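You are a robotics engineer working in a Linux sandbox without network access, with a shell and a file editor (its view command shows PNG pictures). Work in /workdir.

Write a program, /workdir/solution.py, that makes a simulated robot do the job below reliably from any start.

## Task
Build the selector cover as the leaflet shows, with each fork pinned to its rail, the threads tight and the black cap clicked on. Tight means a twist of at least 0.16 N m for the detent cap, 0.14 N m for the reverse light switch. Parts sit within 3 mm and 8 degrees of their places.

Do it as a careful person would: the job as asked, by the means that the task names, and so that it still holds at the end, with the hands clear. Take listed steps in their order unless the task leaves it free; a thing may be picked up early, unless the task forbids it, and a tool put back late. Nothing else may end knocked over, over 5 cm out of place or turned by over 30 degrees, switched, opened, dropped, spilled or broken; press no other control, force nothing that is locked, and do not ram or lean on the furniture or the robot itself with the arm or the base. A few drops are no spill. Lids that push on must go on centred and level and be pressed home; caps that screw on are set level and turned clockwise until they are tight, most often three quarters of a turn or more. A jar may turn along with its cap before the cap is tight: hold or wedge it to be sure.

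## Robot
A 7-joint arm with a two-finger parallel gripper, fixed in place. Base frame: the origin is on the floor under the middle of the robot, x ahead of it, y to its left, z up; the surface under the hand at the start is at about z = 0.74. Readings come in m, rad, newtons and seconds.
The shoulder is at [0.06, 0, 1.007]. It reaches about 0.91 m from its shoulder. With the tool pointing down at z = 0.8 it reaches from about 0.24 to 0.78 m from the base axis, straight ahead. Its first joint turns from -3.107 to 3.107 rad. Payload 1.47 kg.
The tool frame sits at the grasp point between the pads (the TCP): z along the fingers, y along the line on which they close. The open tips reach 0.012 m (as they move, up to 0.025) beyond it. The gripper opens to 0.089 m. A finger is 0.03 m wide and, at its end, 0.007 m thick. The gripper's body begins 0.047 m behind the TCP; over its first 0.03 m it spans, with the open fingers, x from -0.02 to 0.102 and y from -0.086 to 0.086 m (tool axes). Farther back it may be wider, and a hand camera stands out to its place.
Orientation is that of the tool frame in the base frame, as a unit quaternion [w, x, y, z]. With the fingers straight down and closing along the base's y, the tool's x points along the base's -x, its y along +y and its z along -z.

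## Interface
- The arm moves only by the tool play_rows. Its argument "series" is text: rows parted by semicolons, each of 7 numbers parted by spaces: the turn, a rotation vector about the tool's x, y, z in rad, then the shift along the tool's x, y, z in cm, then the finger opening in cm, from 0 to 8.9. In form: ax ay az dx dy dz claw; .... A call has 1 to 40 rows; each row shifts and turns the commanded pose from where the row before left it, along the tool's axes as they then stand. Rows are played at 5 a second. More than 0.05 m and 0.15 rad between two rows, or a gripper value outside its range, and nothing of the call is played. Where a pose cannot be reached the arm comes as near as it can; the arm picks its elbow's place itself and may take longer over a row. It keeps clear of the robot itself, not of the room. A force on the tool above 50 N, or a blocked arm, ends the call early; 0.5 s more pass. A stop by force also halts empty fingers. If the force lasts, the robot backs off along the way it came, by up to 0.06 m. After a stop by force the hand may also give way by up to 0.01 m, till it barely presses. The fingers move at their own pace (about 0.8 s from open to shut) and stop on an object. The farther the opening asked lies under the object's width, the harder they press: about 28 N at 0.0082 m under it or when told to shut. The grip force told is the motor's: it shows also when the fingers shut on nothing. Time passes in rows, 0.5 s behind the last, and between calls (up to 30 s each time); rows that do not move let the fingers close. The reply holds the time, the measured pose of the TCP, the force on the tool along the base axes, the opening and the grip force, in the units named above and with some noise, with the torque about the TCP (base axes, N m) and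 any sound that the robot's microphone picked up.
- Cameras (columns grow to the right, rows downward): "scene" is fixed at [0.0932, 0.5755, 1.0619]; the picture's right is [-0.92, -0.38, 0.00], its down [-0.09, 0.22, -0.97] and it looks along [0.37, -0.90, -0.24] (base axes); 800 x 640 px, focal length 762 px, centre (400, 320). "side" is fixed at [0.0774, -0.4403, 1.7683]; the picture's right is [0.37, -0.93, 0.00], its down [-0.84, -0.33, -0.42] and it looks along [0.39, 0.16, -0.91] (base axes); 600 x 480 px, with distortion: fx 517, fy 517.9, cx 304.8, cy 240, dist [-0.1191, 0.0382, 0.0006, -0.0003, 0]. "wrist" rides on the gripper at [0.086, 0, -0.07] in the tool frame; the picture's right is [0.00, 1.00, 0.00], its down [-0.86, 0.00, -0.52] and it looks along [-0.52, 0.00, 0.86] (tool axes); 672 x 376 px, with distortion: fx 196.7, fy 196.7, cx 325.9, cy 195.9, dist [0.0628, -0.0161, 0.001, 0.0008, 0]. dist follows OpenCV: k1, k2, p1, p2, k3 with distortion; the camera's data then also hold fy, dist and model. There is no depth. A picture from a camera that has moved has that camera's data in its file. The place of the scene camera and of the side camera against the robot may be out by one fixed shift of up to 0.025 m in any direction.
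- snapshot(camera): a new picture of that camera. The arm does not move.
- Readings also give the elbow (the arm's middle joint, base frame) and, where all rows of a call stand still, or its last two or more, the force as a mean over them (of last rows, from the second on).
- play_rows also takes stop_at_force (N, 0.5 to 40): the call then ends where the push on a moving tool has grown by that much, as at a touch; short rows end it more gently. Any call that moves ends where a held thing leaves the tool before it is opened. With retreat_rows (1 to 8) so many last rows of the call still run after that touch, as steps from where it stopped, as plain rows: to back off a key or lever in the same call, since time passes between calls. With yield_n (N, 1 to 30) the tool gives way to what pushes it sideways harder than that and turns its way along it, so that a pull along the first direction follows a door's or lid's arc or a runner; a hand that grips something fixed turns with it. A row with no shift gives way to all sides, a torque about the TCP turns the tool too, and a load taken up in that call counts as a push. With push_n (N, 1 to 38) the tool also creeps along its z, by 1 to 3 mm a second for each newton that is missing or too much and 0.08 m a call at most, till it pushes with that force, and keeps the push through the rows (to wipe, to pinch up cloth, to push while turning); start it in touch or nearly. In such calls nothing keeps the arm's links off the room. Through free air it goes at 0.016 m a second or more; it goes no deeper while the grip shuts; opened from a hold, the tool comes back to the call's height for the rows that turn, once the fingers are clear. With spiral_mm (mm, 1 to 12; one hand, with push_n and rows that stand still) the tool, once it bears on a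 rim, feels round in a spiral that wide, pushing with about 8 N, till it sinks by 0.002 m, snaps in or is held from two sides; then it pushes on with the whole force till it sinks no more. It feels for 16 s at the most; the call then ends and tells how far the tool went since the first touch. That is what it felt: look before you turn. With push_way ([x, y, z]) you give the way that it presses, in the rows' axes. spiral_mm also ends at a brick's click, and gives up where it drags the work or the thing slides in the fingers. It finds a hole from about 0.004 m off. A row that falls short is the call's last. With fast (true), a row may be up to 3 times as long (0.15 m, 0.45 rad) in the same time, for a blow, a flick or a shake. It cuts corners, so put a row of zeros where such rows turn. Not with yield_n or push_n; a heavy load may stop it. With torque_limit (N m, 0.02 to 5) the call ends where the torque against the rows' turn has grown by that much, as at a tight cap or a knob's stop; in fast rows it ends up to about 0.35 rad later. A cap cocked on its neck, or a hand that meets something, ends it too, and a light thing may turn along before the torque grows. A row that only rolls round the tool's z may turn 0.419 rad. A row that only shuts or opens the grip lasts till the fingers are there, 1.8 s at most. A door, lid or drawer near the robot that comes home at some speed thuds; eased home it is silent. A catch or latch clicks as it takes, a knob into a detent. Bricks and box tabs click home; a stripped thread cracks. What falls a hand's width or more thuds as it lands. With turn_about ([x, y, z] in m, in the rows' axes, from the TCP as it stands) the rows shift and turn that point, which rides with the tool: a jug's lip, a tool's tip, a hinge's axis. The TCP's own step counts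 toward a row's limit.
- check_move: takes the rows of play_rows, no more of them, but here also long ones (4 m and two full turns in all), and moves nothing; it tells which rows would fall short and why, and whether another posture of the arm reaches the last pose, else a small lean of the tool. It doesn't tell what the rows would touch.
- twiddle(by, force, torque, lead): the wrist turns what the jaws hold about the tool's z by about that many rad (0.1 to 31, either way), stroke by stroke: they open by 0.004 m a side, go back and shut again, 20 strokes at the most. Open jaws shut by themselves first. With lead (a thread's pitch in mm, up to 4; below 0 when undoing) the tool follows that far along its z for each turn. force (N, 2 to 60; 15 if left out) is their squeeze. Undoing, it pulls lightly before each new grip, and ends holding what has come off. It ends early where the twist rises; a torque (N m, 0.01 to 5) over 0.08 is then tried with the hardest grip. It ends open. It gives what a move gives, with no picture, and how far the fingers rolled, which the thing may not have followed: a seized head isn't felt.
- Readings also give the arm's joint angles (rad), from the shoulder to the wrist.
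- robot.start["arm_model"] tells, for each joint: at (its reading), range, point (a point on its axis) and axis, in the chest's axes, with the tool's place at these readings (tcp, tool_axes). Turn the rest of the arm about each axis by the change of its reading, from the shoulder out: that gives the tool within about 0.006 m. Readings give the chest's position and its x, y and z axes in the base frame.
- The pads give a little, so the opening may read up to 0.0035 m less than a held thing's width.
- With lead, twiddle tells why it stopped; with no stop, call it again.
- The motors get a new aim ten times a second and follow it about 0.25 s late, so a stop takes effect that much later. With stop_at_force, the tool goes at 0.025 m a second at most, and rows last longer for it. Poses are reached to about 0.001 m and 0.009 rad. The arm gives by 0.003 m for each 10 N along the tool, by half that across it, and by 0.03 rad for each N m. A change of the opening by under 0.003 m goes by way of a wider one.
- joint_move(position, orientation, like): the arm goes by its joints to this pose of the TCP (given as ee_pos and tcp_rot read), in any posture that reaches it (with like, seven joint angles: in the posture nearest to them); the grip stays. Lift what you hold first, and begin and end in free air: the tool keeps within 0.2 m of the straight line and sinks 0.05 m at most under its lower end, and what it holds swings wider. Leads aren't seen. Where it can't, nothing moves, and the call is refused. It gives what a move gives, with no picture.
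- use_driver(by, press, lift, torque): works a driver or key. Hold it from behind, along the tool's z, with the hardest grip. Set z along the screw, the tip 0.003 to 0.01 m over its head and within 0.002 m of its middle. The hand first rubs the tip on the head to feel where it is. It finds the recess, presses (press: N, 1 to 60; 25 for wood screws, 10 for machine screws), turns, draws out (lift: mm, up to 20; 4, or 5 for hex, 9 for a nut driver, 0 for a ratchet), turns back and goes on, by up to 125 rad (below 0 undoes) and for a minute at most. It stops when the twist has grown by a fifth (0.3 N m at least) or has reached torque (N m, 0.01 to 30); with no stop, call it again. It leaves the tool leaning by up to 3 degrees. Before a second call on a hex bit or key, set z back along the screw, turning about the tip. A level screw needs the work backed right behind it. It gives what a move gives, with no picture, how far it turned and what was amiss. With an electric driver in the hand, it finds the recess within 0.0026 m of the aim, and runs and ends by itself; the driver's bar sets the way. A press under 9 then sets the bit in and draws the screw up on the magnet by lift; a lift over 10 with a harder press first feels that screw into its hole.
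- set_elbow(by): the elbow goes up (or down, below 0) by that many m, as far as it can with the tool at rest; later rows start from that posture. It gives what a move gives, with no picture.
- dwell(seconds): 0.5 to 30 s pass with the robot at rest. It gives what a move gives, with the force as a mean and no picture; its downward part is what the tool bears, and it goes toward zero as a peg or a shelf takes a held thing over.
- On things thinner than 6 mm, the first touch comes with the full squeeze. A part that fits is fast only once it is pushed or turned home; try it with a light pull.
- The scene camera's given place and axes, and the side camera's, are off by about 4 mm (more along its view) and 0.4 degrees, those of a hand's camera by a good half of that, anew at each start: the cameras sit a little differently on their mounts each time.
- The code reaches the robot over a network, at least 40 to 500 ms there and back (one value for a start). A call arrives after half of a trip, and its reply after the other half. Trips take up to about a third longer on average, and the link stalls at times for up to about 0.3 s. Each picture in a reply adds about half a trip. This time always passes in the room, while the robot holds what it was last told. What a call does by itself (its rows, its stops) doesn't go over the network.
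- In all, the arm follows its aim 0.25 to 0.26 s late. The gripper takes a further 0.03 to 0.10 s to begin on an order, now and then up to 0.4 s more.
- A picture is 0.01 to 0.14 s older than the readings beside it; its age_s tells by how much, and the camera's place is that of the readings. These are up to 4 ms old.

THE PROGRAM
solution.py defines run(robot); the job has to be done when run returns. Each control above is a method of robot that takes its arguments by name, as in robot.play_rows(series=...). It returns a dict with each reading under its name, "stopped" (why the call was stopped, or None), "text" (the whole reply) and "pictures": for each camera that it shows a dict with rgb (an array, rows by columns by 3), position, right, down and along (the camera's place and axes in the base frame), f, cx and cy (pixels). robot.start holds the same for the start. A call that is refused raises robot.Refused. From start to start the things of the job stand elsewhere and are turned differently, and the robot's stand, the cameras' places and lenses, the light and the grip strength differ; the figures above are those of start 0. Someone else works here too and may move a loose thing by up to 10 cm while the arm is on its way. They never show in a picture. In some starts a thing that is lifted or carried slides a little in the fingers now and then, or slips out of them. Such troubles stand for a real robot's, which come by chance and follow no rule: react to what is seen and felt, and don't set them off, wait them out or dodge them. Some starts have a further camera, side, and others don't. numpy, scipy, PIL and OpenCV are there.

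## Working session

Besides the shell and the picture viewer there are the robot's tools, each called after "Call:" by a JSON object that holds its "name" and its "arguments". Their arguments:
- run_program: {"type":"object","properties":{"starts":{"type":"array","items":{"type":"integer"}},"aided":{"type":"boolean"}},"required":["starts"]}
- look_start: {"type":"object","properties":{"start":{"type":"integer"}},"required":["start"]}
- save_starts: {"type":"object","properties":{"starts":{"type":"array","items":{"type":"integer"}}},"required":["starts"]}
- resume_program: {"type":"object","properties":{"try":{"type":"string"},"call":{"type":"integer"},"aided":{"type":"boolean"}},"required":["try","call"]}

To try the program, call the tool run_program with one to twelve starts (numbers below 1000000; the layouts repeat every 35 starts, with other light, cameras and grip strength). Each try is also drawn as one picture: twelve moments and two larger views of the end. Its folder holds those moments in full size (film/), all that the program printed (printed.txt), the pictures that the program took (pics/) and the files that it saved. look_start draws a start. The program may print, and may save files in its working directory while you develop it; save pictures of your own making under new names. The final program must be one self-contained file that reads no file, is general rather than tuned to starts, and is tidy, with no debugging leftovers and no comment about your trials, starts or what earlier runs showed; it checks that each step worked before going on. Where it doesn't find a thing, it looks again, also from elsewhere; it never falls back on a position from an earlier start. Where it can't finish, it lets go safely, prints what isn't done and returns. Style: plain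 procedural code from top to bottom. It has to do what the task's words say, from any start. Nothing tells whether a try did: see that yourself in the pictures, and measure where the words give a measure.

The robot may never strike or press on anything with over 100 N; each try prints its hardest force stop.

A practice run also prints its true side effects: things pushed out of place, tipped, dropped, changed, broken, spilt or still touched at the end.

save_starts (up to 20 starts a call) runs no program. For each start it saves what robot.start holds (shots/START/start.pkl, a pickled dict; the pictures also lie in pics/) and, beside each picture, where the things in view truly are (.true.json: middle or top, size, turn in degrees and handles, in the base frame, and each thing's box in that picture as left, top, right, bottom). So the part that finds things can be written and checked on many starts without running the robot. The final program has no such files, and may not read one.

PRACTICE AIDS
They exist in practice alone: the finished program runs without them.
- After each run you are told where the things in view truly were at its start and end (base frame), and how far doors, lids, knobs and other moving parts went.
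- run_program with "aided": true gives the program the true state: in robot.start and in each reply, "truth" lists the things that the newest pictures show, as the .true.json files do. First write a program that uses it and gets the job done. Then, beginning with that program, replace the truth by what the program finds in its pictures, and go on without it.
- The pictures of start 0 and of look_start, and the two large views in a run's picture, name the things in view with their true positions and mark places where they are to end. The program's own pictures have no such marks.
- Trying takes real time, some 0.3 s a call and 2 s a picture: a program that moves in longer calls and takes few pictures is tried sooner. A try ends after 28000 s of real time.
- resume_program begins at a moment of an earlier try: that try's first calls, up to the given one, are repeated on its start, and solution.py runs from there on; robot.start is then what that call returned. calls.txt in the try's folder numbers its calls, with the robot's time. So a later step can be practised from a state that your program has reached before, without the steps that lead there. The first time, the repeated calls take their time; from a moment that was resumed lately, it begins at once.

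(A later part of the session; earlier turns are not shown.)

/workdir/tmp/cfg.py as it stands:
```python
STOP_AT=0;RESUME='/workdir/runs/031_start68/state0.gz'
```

```bash
cd /workdir && wc -l src/*.py && cat dev/sims.sh && cat dev/b.sh
```

```text
    85 src/a_maths.py
   112 src/b_solids.py
   117 src/c_shapes.py
   151 src/d_fitting.py
   432 src/e_finding.py
   148 src/f_arm.py
    87 src/g_moving.py
   222 src/h_looking.py
   203 src/i_planning.py
   243 src/j_handling.py
   367 src/k_building.py
  2167 total
#!/bin/bash
# sims.sh "options" layouts... : two processes
o=$1;shift;cd /workdir;a=();b=();i=0
for s in "$@"; do if ((i++%2)); then a+=($s); else b+=($s); fi; done
OMP_NUM_THREADS=1 python dev/sim.py $o ${a[@]} > tmp/o1 2>&1 & OMP_NUM_THREADS=1 python dev/sim.py $o ${b[@]} > tmp/o2 2>&1; wait; cat tmp/o2 tmp/o1
#!/bin/bash
# usage: b.sh [STOP_AT] [RUN_DIR_PREFIX STEP]  -> solution.py with the dev wrapper; prints the call to resume from
cd /workdir; R=None
if [ -n "$2" ]; then d=$(ls -d runs/$2* | tail -1); R="'/workdir/$d/state$3.gz'"; echo $d; grep "=== STEP $3 " $d/log.txt; fi
echo "STOP_AT=${1:-99};RESUME=$R" > tmp/cfg.py
bash dev/build.sh tmp/cfg.py dev/w.py
```

```bash
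cd /workdir && cat src/i_planning.py
```

```text
# ---------------------------------------------------------------- choosing a grasp

# Where each part may be gripped: point, closing axis, width, axis of symmetry, like turns about it, cost.
GRIPS = {'pin': [((0, 0, 29.3), X, 12.6, Z, 24, 0)],
         'plunger': [((0, 0, 23), X, 11.8, Z, 24, 0), ((0, 0, 16), X, 11.8, Z, 24, 0.3)],
         'spring': [((0, 0, 8), X, 10.4, Z, 24, 0)],
         'cap': [((0, 0, 11), X, 28.6, Z, 24, 0.4), ((0, 0, 19), X, 28.6, Z, 24, 0.2), ((0, 0, 27), X, 28.2, Z, 24, 0)],
         'breather': [((0, 0, 8), X, 19.6, Z, 24, 0), ((0, 0, 2.5), X, 19.6, Z, 24, 1), ((0, 0, 12), X, 19.6, Z, 24, 1)],
         'interlock': [((0, 0, 27), X, 14, Z, 24, 0)],
         'switch': [((0, 0, 17), Y, 23.9, Z, 6, 0), ((0, 0, 28), X, 19.6, Z, 24, 0.5), ((0, 0, 17), X, 27.2, Z, 6, 2)],
         'fork': [((0, -6, 14), X, 24, Z, 1, 0), ((0, 0, 14), Y, 38, Z, 1, 0.5)],
         'rail': [((0, y, 0), X, 12, Y, 24, (y - 18) / 40) for y in (18, 34, 52, 72)] + [((0, -15, 0), X, 19.6, Y, 1, 3)]}
# Grips that only serve to fetch a part out of a tight place: heights on its axis with the widths there, and its length.
ODD_GRIPS = {'pin': ([(13, 4.6)], None), 'plunger': ([(9, 11.8), (34, 5.8)], None), 'spring': ([(15.6, 10.4), (0.4, 10.4)], 16),
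             'cap': ([(3, 28.6), (35, 28)], 38), 'breather': ([], 14.5), 'switch': ([(5, 11)], None),
             'interlock': ([(15, 14), (39, 14), (5, 10), (49, 10)], 54)}
PLAY = 0.010


def grip_of(shape, point, closing, width, axis, turns, cost):
    """A grip as tool poses in the part's frame: by lean about the closing axis and by spot on the pad."""
    point, width, skin = np.array(point) * MM, width * MM, shape.skin[::2, 0]
    side, depth = np.array([(u, d) for u in (0, -5, 5, -9, 9, -12, 12) for d in (5, 2, 3.5, 7, 10)]).T
    ahead = X if closing[2] else -Z
    leans = turn(np.outer(np.arange(24) * 15 * DEG, closing)) @ axes_from(ahead, np.cross(closing, ahead))
    if turns == 1 or closing @ axis:
        leans = np.concatenate([leans, leans @ turn(np.pi * Z)])
    spots = np.outer(side * MM, X) + np.outer(tip_reach(width) - depth * MM, Z)
    holds = pose(point - (leans @ spots.T).transpose(0, 2, 1), leans[:, None])
    proud = skin[abs((skin - point) @ closing) > width / 2 + 0.0008]
    x, _, z = np.moveaxis((proud - holds[:, :, None, :3, 3]) @ holds[..., :3, :3], -1, 0)
    fouls = ((abs(x) < 0.016) & (z < tip_reach(width) + 0.0005)).any(-1)
    costs = cost + 0.8 * (side / 12) ** 2 + np.interp(depth, (2, 3.5, 5, 7), (2, 0.5, 0.15, 0)) + np.where(fouls, np.inf, 0)
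    return Record(holds=holds, costs=costs, width=width, axis=axis, turns=turns, closing=closing)


def odd_grips(part):
    across, length = ODD_GRIPS.get(part.name, ([], None))
    grips = [grip_of(part.shape, (0, 0, height), X, width, Z, 24, 0) for height, width in across]
    return grips + [grip_of(part.shape, (0, 0, length / 2), Z, length, Z, 24, 0) for length in [length] if length]


def pose_costs(cell, chart, tools, width, slack=0.0):
    """Costs of tool poses (in rows of one orientation) for gripping a width, and how far each has to stay short, up to `slack`."""
    lean, skew = np.arccos(np.clip(-tools[:, 0, 2, 2], -1, 1)), np.arcsin(np.clip(abs(tools[:, 0, 2, 1]), 0, 1))
    costs, lifts = np.full(tools.shape[:2], np.inf), np.zeros(tools.shape[:2])
    rows = np.flatnonzero((lean < 70 * DEG) & (skew < 33 * DEG))
    if len(rows):
        room = arm_room(cell, chart, np.vstack([tools[rows, 0], shifted(tools[rows, 0], 0.06 * Z)])).reshape(2, -1).min(0)
        cost = (lean[rows] / 0.8) ** 2 + (skew[rows] / 0.25) ** 2 + np.interp(room, (-0.04, 0.1, 0.4), (2, 0.5, 0))
        for failed in cell.shunned:
            cost += 6 * np.exp(-np.sum(((tools[rows, 0] - failed) / [0.4, 0.4, 0.4, 0.04]) ** 2, (1, 2)))
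        costs[rows] = np.where(room > -0.04, cost, np.inf)[:, None]
    (fingers, links, body), shut = hand_points(round((width + PLAY * bool(width)) / MM)), hand_points(round(width / MM))[0]
    for points, heights, gap in ((fingers[:48], chart.fine, 1), (body, chart.wide, 4), (links, chart.near, 2),
                                 (fingers, chart.fine, 1), (shut, chart.bare, 0.9)):
        left = np.isfinite(costs)
        lifts[left] = np.maximum(lifts[left], rise(heights, tools[left], points) + gap * MM)
        costs[lifts > slack] = np.inf
    left = np.isfinite(costs)
    for points, heights in ((fingers[::2], chart.near), (links[::2], chart.wide)):
        costs[left] += rise(heights, tools[left], points) > lifts[left]
    return costs + 250 * lifts, lifts


def turn_costs(cell, charts, poses, grip, turns, slack=0.0):
    """Costs of holding a part through its poses, for each like turn of the grip; also those holds and their lifts."""
    R = poses[0][:3, :3]
    across = np.cross(grip.axis, grip.closing)
    level = np.arctan2(-(R @ grip.closing)[2], (R @ across)[2]) if turns == 24 else 0
    holds = pose(0 * X, turn(np.outer(level + np.arange(turns) * 2 * np.pi / turns, grip.axis)))[:, None, None] @ grip.holds
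    rated = [pose_costs(cell, chart, (T @ holds).reshape(-1, *holds.shape[2:]), grip.width, slack) for chart, T in zip(charts, poses)]
    costs, lifts = np.mean(rated, 0).reshape(2, *holds.shape[:3])
    return costs, holds, lifts


def charts_with(cell, part, poses):
    others = [other for other in cell.parts if other is not part]
    return [chart_of(cell, others, [thing_at(cell, part.name, T)]) for T in poses]


def station(cell, part, poses, slack=0.0, grips=None):
    """For each way to grip a part: the cost of the best like turn that holds it through the poses."""
    charts, fields = charts_with(cell, part, poses), []
    for grip in grips or cell.grips[part.name]:
        turns = grip.turns if poses[0] is part.pose or grip.turns == 1 else 24
        costs, holds, lifts = (a.reshape(turns, -1, *a.shape[3:]) for a in turn_costs(cell, charts, poses, grip, turns, slack))
        best = costs.argmin(0), np.arange(costs.shape[1])
        fields.append((costs[best] + grip.costs.ravel() / 2, np.float32(holds[best]), lifts[best], np.full(costs.shape[1], grip.width)))
    costs, holds, lifts, widths = map(np.concatenate, zip(*fields))
    return Record(poses=poses, costs=costs, holds=holds, lifts=lifts, widths=widths, slack=slack)


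def transfer(start, end):
    """The best grasp that serves at two stations."""
    k = np.argmin(start.costs + end.costs)
    hold, end_hold = (pose(T[:3, 3], Rotation.from_matrix(T[:3, :3]).as_matrix()) for T in (start.holds[k], end.holds[k]))
    return Record(cost=start.costs[k] + end.costs[k], hold=hold, width=start.widths[k], end=end,
                  goal=end.poses[0] @ end_hold @ inverse(hold), lift=end.lifts[k])


def in_corridor(cell, points):
    """Which points lie where a rail and the fingers that hold it have to pass."""
    x, y, _ = np.moveaxis(apply(inverse(cell.cover.pose), points), -1, 0)
    return (abs(x) < 0.075) & (y > -0.24) & (y < 0) & (sum(part.placed and part.name == 'rail' for part in cell.parts) < 2)


def clear_spots(cell, part):
    """The three clearest spots within easy reach, and a map in cells of 5 mm of the room around each point."""
    points = grid(5)
    unknown = [thing_at(cell, 'cap', pose(lead.point)) for lead in cell.leads]
    chart = chart_of(cell, [other for other in cell.parts if other is not part] + unknown)
    heights, (along, depth, _) = height_at(chart.near, points), np.moveaxis(apply(inverse(cell.bench), points), -1, 0)
    free = (abs(along) < 0.5) & (depth > 0.02) & (depth < 0.45) & ~in_corridor(cell, points)
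    clearance = 0.005 * sum(cv2.distanceTransform(np.uint8(free & (abs(heights - level) < MM)), cv2.DIST_L2, 5) for level in (TABLE, TABLE + 0.01))
    merit = np.minimum(clearance, 0.05) - 0.15 * np.maximum(abs(np.linalg.norm((points - SHOULDER)[..., :2], axis=-1) - 0.48), 0.08)
    spots = []
    for _ in range(3):
        k = np.unravel_index(merit.argmax(), merit.shape)
        spots.append(points[k] + (heights[k] - TABLE) * Z)
        merit[np.linalg.norm(points - spots[-1], axis=-1) < 0.12] = -1
    return spots, clearance


def spare_poses(cell, part):
    """Poses in which a part can be set down for a while: on the clearest spots, and in the boards' sockets."""
    stands = [] if part.name in ('pin', 'plunger', 'rail', 'interlock') else [np.eye(3)]
    lies = [] if 'fork' in part.name else [turn((-1 if part.name == 'rail' else 90) * DEG * X)]
    poses, (spots, clearance) = [], clear_spots(cell, part)
    for spot in spots:
        for rest in stands + lies:
            for yaw in np.arange(0, 360, 360 if rest[2, 2] == 1 and 'fork' not in part.name else 60) * DEG:
                R = turn((bearing(spot - SHOULDER) + np.pi / 2 + yaw) * Z) @ rest
                T = pose(spot - (R @ part.shape.middle) * [1, 1, 0] - (part.shape.corners @ R[2]).min() * Z, R)
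                if sample(clearance, (apply(T, part.shape.edges[::9, 0]) - CORNER)[:, :2] / 0.005 - 0.5).min() > 0.008:
                    poses.append(T)
    for board, s in zip(cell.boards, (1, -1)):
        if part.name in ('pin', 'plunger') and len(cell.shunned) < 4:
            T = board.pose @ pose(np.array([s * (85 if part.name == 'pin' else 25), -15, 10]) * MM)
            crowded = any(depth_in(other.shape, apply(inverse(other.pose) @ T, 0.015 * Z[None])).max() > -0.015
                          for other in cell.parts if other is not part)
            if not crowded and not in_corridor(cell, T[:3, 3]):
                poses.append(T)
    return poses


def in_socket(part, T):
    return part.name in ('pin', 'plunger') and T[2, 2] > 0.9


def spare_stations(cell, part, grips=None):
    return [station(cell, part, [T], 0.005 if in_socket(part, T) else 0.003, grips) for T in spare_poses(cell, part)]


def next_move(cell, part, goals):
    """The first move of the cheapest way to one of the goal stations, by way of spare places if need be."""
    start = station(cell, part, [part.pose])
    moves = [transfer(start, goal) for goal in goals]
    for move in moves:
        move.cost += 6 * ('fork' in part.name and part.pose[2, 2] < np.cos(6 * DEG))
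    if 5 < min(move.cost for move in moves) and np.isfinite(start.costs).any():
        spares = spare_stations(cell, part)
        onward = np.array([3 + min(np.min(spare.costs + goal.costs) for goal in goals) for spare in spares])
        links = np.array([[3 + np.min(one.costs + other.costs) for other in spares] for one in spares])
        for spare, rest, row in zip(spares, onward, links):
            moves.append(transfer(start, spare))
            moves[-1].cost += min(rest, np.min(row + onward))
    return min(moves, key=lambda move: move.cost)


def way_out(cell, part):
    """A move to a spare place by any grip at all, or None."""
    for grips in [cell.grips[part.name]] + [[grip] for grip in odd_grips(part)]:
        start = station(cell, part, [part.pose], grips=grips)
        if np.isfinite(start.costs).any():
            moves = [transfer(start, spare) for spare in spare_stations(cell, part, grips)]
            if any(np.isfinite(move.cost) for move in moves):
                return min(moves, key=lambda move: move.cost)
    return None


def shove_of(cell, part):
    """Where the shut fingers can start to push a part toward easier reach and more room, and their shift from there."""
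    chart, bare = charts_with(cell, part, [part.pose])[0], chart_of(cell, [other for other in cell.parts if other is not part])
    middle, clearance, options = middle_of(part), clear_spots(cell, part)[1], []
    tools = pose_at([(bearing(middle - SHOULDER), 0, 0, 0, -lean * DEG, spin * DEG) for lean in range(0, 61, 10) for spin in (0, 90, 180, 270)])
    tools[:, :2, 3] = (middle - tip_reach(0) * tools[:, :3, 2])[:, :2]
    tools[:, 2, 3] = apply(part.pose, part.shape.corners)[:, 2].min() + 0.003 - (tools[:, 2, :3] @ hand_points(0)[0].T).min(1)
    core, backs = part.shape.skin[::3, 0] - 0.002 * part.shape.skin[::3, 1], np.arange(0.012, 0.06, 0.005)
    for way in heading(np.arange(0, 360, 15) * DEG):
        path, end = np.outer(np.linspace(-0.01, 0.05, 7), way), middle + 0.06 * way
        if apply(inverse(cell.bench), end)[1] > 0.06 and rise(bare.fine, shifted(part.pose, path[2:]), core).max() < 0.001:
            starts = shifted(tools[:, None], -np.outer(backs, way)).reshape(-1, 1, 4, 4)
            costs = pose_costs(cell, chart, starts, 0)[0].reshape(len(tools), -1) + 40 * backs
            costs += pose_costs(cell, bare, shifted(tools[:, None], path[:-1]), 0)[0].mean(1, keepdims=True)
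            room = sample(clearance, (end - CORNER)[None, :2] / 0.005 - 0.5)[0]
            cost = costs.min() + 150 * max(abs(np.linalg.norm((end - SHOULDER)[:2]) - 0.48), 0.2) - 80 * min(room, 0.04)
            options.append((cost, starts[costs.argmin(), 0], (backs[costs.argmin() % len(backs)] + 0.04) * way))
    if not any(np.isfinite(cost) for cost, _, _ in options):
        raise Setback(f'there is no way to grip the {part.name}')
    return min(options, key=lambda option: option[0])[1:]
```

```bash
cd /workdir && cat src/j_handling.py
```

```text
# ---------------------------------------------------------------- handling parts

def reach(cell, T):
    if not descend(cell, T):
        raise Setback('the hand met something on its way down')


def descend(cell, T):
    """Lowers the tool straight down to a pose and sets it there exactly; returns False where it touches on the way."""
    over = shifted(T, max(0, cell.aim[2, 3] - T[2, 3]) * Z)
    if max(gap_between(cell.aim, over)) > 0.002:
        move(cell, line(cell.aim, over))
    if play(cell, line(cell.aim, T, 0.004), stop_at_force=3):
        return gap_between(cell.tool, T)[0] < 0.003
    settle(cell, T)
    return True


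def withdraw(cell):
    """Lifts the hand clear; at the end of the arm's reach it draws the hand in as well."""
    for _ in range(5):
        if not play(cell, line(cell.aim, aloft(cell, chart_of(cell, cell.parts), cell.aim), 0.012)):
            return
        move(cell, [shifted(cell.aim, 0.015 * unit(SHOULDER - cell.aim[:3, 3]))])
    raise Setback('the hand cannot be lifted clear')


def holds(cell, width):
    return cell.reply['gripper_force'] > 4 and -0.0062 < cell.reply['grip_width'] - width < 0.003


def shut_on(cell, part, width, squeeze=0.0085):
    set_claw(cell, width - squeeze)
    if not holds(cell, width):
        raise Setback(f'the fingers did not close on the {part.name}')


def take(cell, part, hold, width):
    """Grips a part with the tool at `hold` in the part's frame; the first time, only if a last look still shows it there."""
    cell.claw, part.misses = width + PLAY, part.misses + 1
    travel(cell, chart_of(cell, cell.parts), part.pose @ hold)
    seen = thing_at(cell, part.name, part.pose)
    others = cell.large + [other for other in cell.parts if other is not part]
    if part.misses == 1 and 0 < fit(cell, [look(cell)], seen, spread(0.5, 1), others, reaches=(2, 1.5)) < 0.3:
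        raise Setback(f'the {part.name} is no longer where it was')
    reach(cell, part.pose @ hold)
    shut_on(cell, part, width)
    part.misses = 0


def pick_up(cell, part, plan):
    """Takes a part up; the jaws centre it, but leave it as it lies between the pads."""
    take(cell, part, plan.hold, plan.width)
    miss = inverse(cell.tool) @ part.pose @ plan.hold
    part.in_hand = pose(miss[:3, 3] * [1, 0, 1], turn(turn_of(miss[:3, :3]) * Y)) @ inverse(plan.hold)
    part.width, cell.held = plan.width, part
    forget(cell, part)
    withdraw(cell)


def hanging(cell, views, slide=0, swing=0):
    """Fits the held part in the tool's frame, from where a slide (mm) and a swing (degrees) between the pads would leave it."""
    part, sag, moved = cell.held, axes_from(Y, -cell.tool[2, :3]), bool(slide or swing)
    errors = [(0.5 + 2 * moved) * MM, (0.5 + 0.3 * moved) * MM, 0.15 * MM, 0.3 * DEG, 0.3 * DEG, (0.7 + 4 * moved) * DEG]
    frame = np.kron(np.eye(2), sag)
    swung = turned(part.in_hand, swing * DEG * Y, (tip_reach(part.width) - 0.005) * Z)
    guess = thing_at(cell, part.name, shifted(swung, slide * MM * sag[:, 0]))
    support = fit(cell, [Record(**vars(view) | {'stated': CAMERA}) for view in views], guess,
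                  frame @ np.diag(np.square(errors)) @ frame.T, reaches=(3, 2, 1.5, 1.5))
    guess.evidence = (support - 0.45) * guess.outline / len(views) if support else -np.inf
    return guess


def measure_held(cell):
    """Looks at the held part against two backgrounds; returns the views. A part that has swung far is a setback."""
    part, chart = cell.held, chart_of(cell, cell.parts)
    views = [look(cell)]
    move(cell, line(cell.aim, aloft(cell, chart, cell.aim @ pose(np.array([12, 12, 0]) * MM))))
    views.append(look(cell))
    if not holds(cell, part.width):
        raise Setback(f'the {part.name} is no longer between the fingers')
    steady = hanging(cell, views)
    guesses = [hanging(cell, views, slide) for slide in (2.5, 5, 8)]
    guesses += [hanging(cell, views, 1, side * swing) for swing in (7, 15, 25, 37, 50, 70) for side in (-1, 1)]
    best = max(guesses, key=lambda guess: guess.evidence)
    before, part.in_hand = part.in_hand, (best if best.evidence > steady.evidence + 35 else steady).pose
    part.pose = cell.tool @ part.in_hand
    if gap_between(before, part.in_hand)[1] > 10 * DEG:
        raise Setback(f'the {part.name} has swung between the fingers')
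    return views


def line_up(cell, local):
    """Carries the held part over a pose in the cover's frame and looks at both; returns the tool pose that puts it there."""
    travel(cell, chart_of(cell, cell.parts), cell.cover.pose @ local @ inverse(cell.held.in_hand))
    track_cover(cell, measure_held(cell))
    return cell.cover.pose @ local @ inverse(cell.held.in_hand)


def wiggle(cell, way, force):
    """Presses lightly along a way, feeling around in a widening spiral; returns whether the tool sank."""
    start, angles = cell.tool[:3, 3], np.sqrt(np.arange(61) * 11.0)
    spiral = 0.08 * MM * angles[:, None] * heading(angles) @ axes_from(way, cell.tool[:3, 1]).T
    for first in range(0, 60, 4):
        play(cell, [shifted(cell.aim, by - spiral[first]) for by in spiral[first + 1:first + 5]],
             push_n=force, push_way=(way @ cell.aim[:3, :3]).tolist())
        if (cell.tool[:3, 3] - start) @ way > 0.002:
            return True
    return False


def sink(cell, T, depth, lift, leeway):
    """Lowers the held part into a hole, feeling around where it is held up; returns whether it got to `lift` over the pose."""
    reach(cell, shifted(T, (depth + 0.004) * Z))
    for _ in range(3):
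        feel(cell, (T[2, 3] + (lift if lift > 0.0005 else -0.002) - cell.tool[2, 3]) * Z, 3.5, 0.001)
        if cell.tool[2, 3] - T[2, 3] < lift + leeway:
            return True
        if not wiggle(cell, -Z, 3):
            break
    return False


def let_go(cell):
    part, cell.held = cell.held, None
    part.pose = cell.tool @ part.in_hand
    cell.parts.append(part)
    set_claw(cell, part.width + PLAY)
    withdraw(cell)


def feel(cell, by, force, step=0.0012):
    """Creeps along a shift till the tool is pushed back; returns whether it was."""
    return bool(play(cell, line(cell.aim, shifted(cell.aim, by), step), stop_at_force=force))


def work_in(cell, way, force):
    """Presses along a way, feeling around where the part is held up, till it sinks no more."""
    play(cell, [cell.aim] * 3, push_n=force, spiral_mm=2, push_way=(way @ cell.aim[:3, :3]).tolist())


def set_down(cell, plan):
    """Puts the held part on a spare place, and lets go where it is felt to bear."""
    part = cell.held
    travel(cell, chart_of(cell, cell.parts), plan.goal @ inverse(part.in_hand))
    measure_held(cell)
    T = plan.goal @ inverse(part.in_hand)
    if plan.end and in_socket(part, plan.goal):
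        if not sink(cell, T, 0.016, plan.lift, 0.004):
            raise Setback(f'the {part.name} does not go into its socket')
    elif descend(cell, shifted(T, (plan.lift + 0.006) * Z)):
        feel(cell, -0.009 * Z, 2.5)
    let_go(cell)


def put_aside(cell):
    """Sets the held part down in a way that it can rest, if its grasp allows that, else just as it hangs."""
    part, hold = cell.held, inverse(cell.held.in_hand)
    grip = Record(**vars(cell.grips[part.name][0]) | dict(holds=hold[None, None], costs=np.zeros(1), width=part.width, closing=hold[:3, 1]))
    grip.closing = unit(np.cross(grip.axis, np.cross(grip.closing, grip.axis)))
    here, spares = Record(costs=np.zeros(1), holds=hold[None], widths=[part.width]), spare_poses(cell, part)
    plans = [transfer(here, station(cell, part, [T], 0.005, [grip])) for T in spares]
    spot = clear_spots(cell, part)[0][0]
    tool = pose(spot + 0.027 * Z, turn(bearing(spot - SHOULDER) * Z) @ DOWN)
    hangs = shifted(tool @ part.in_hand, max(0, spot[2] - apply(tool @ part.in_hand, part.shape.corners)[:, 2].min()) * Z)
    set_down(cell, min(plans + [Record(cost=12, goal=hangs, lift=0, end=None)], key=lambda plan: plan.cost))


def dislodge(cell, part):
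    """Moves a loose part to a spare place, or where it cannot be gripped, shoves it a little way."""
    plan = way_out(cell, part)
    if plan:
        pick_up(cell, part, plan)
        return set_down(cell, plan)
    cell.claw, part.misses = 0.0, part.misses + 1
    T, by = shove_of(cell, part)
    travel(cell, chart_of(cell, cell.parts), T)
    reach(cell, T)
    feel(cell, by, 6, 0.003)
    part.pose = shifted(part.pose, 0.05 * unit(by))
    move(cell, line(cell.aim, shifted(cell.aim, -0.004 * unit(by))))
    withdraw(cell)


def search_offsets(first, second):
    """Sideways shifts at which to try a fit again."""
    return [radius * MM * (np.cos(angle) * first + np.sin(angle) * second) for radius, angle in
            [(0, 0), (0, 0)] + [(0.9, k * np.pi / 2) for k in (0, 2, 1, 3)] + [(1.7, k * np.pi / 2 + 0.8) for k in (0, 2, 1, 3)]]


def lower_in(cell, step, plan):
    local = inverse(cell.cover.pose) @ plan.goal
    for _ in range(3):
        if sink(cell, line_up(cell, local), step.depth, plan.lift, step.leeway):
            return let_go(cell)
    raise Setback(f'the {step.name} does not go into its seat')


def poke(cell, part, spot, way, distance, force):
    """Pushes a part at a spot with the shut fingers for a distance; returns how much of that is left."""
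    level = abs(way[2]) < 0.5
    spins = (90, 270) if level else np.arange(0, 360, 15)
    axes = np.array([cell.cover.pose[:3, :3] @ turn(spin * DEG * Z) @ turn(tilt * DEG * Y) @ DOWN for spin in spins for tilt in (0, -8, 8, -16, 16)])
    tips = (hand_points(0)[0] - tip_reach(0) * Z) @ axes.transpose(0, 2, 1)
    leads = np.where(np.linalg.norm(np.cross(tips, way), axis=2) < (0.013 if level else 0.007), tips @ way, -1).max(1)
    tools = pose(spot - np.outer(leads, way) - tip_reach(0) * axes[..., 2], axes)[:, None]
    others = chart_of(cell, [other for other in cell.parts if other is not part])
    costs = sum(pose_costs(cell, others, shifted(tools, along * way), 0)[0] for along in (-0.005, distance))
    if not np.isfinite(costs).any():
        raise Setback(f'there is no room to push the {part.name}')
    T, cell.claw = tools[costs.argmin(), 0], 0.0
    travel(cell, chart_of(cell, cell.parts), shifted(T, -0.005 * way))
    reach(cell, shifted(T, -0.005 * way))
    feel(cell, (distance + 0.009 + 0.0004 * force) * way, force, 0.002)
    for _ in range(2):
        if (cell.tool[:3, 3] - T[:3, 3]) @ way < distance - 0.003:
            work_in(cell, way, min(force, 8))
    left = distance - (cell.tool[:3, 3] - T[:3, 3]) @ way
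    move(cell, line(cell.aim, shifted(cell.aim, -0.004 * way)))
    withdraw(cell)
    return max(left, 0)


def recover(cell):
    """After a setback: frees the hand and lifts it clear. Returns the spot under which a part was lost and not found again."""
    lost = cell.held if cell.held and not holds(cell, cell.held.width) else None
    if lost:
        cell.held = None
    else:
        cell.shunned.append(cell.target)
    if not cell.held:
        set_claw(cell, max(cell.claw, cell.reply['grip_width'] + PLAY))
    below = cell.tool[:3, 3] * [1, 1, 0] + (TABLE + 0.02) * Z
    withdraw(cell)
    if cell.cover.lost:
        refind_cover(cell)
    if cell.held:
        put_aside(cell)
    if lost:
        refresh(cell, close_views(cell, below, 4, 0.19), below, 0.14)
    return below if lost and lost.name in missing(cell) else None
```

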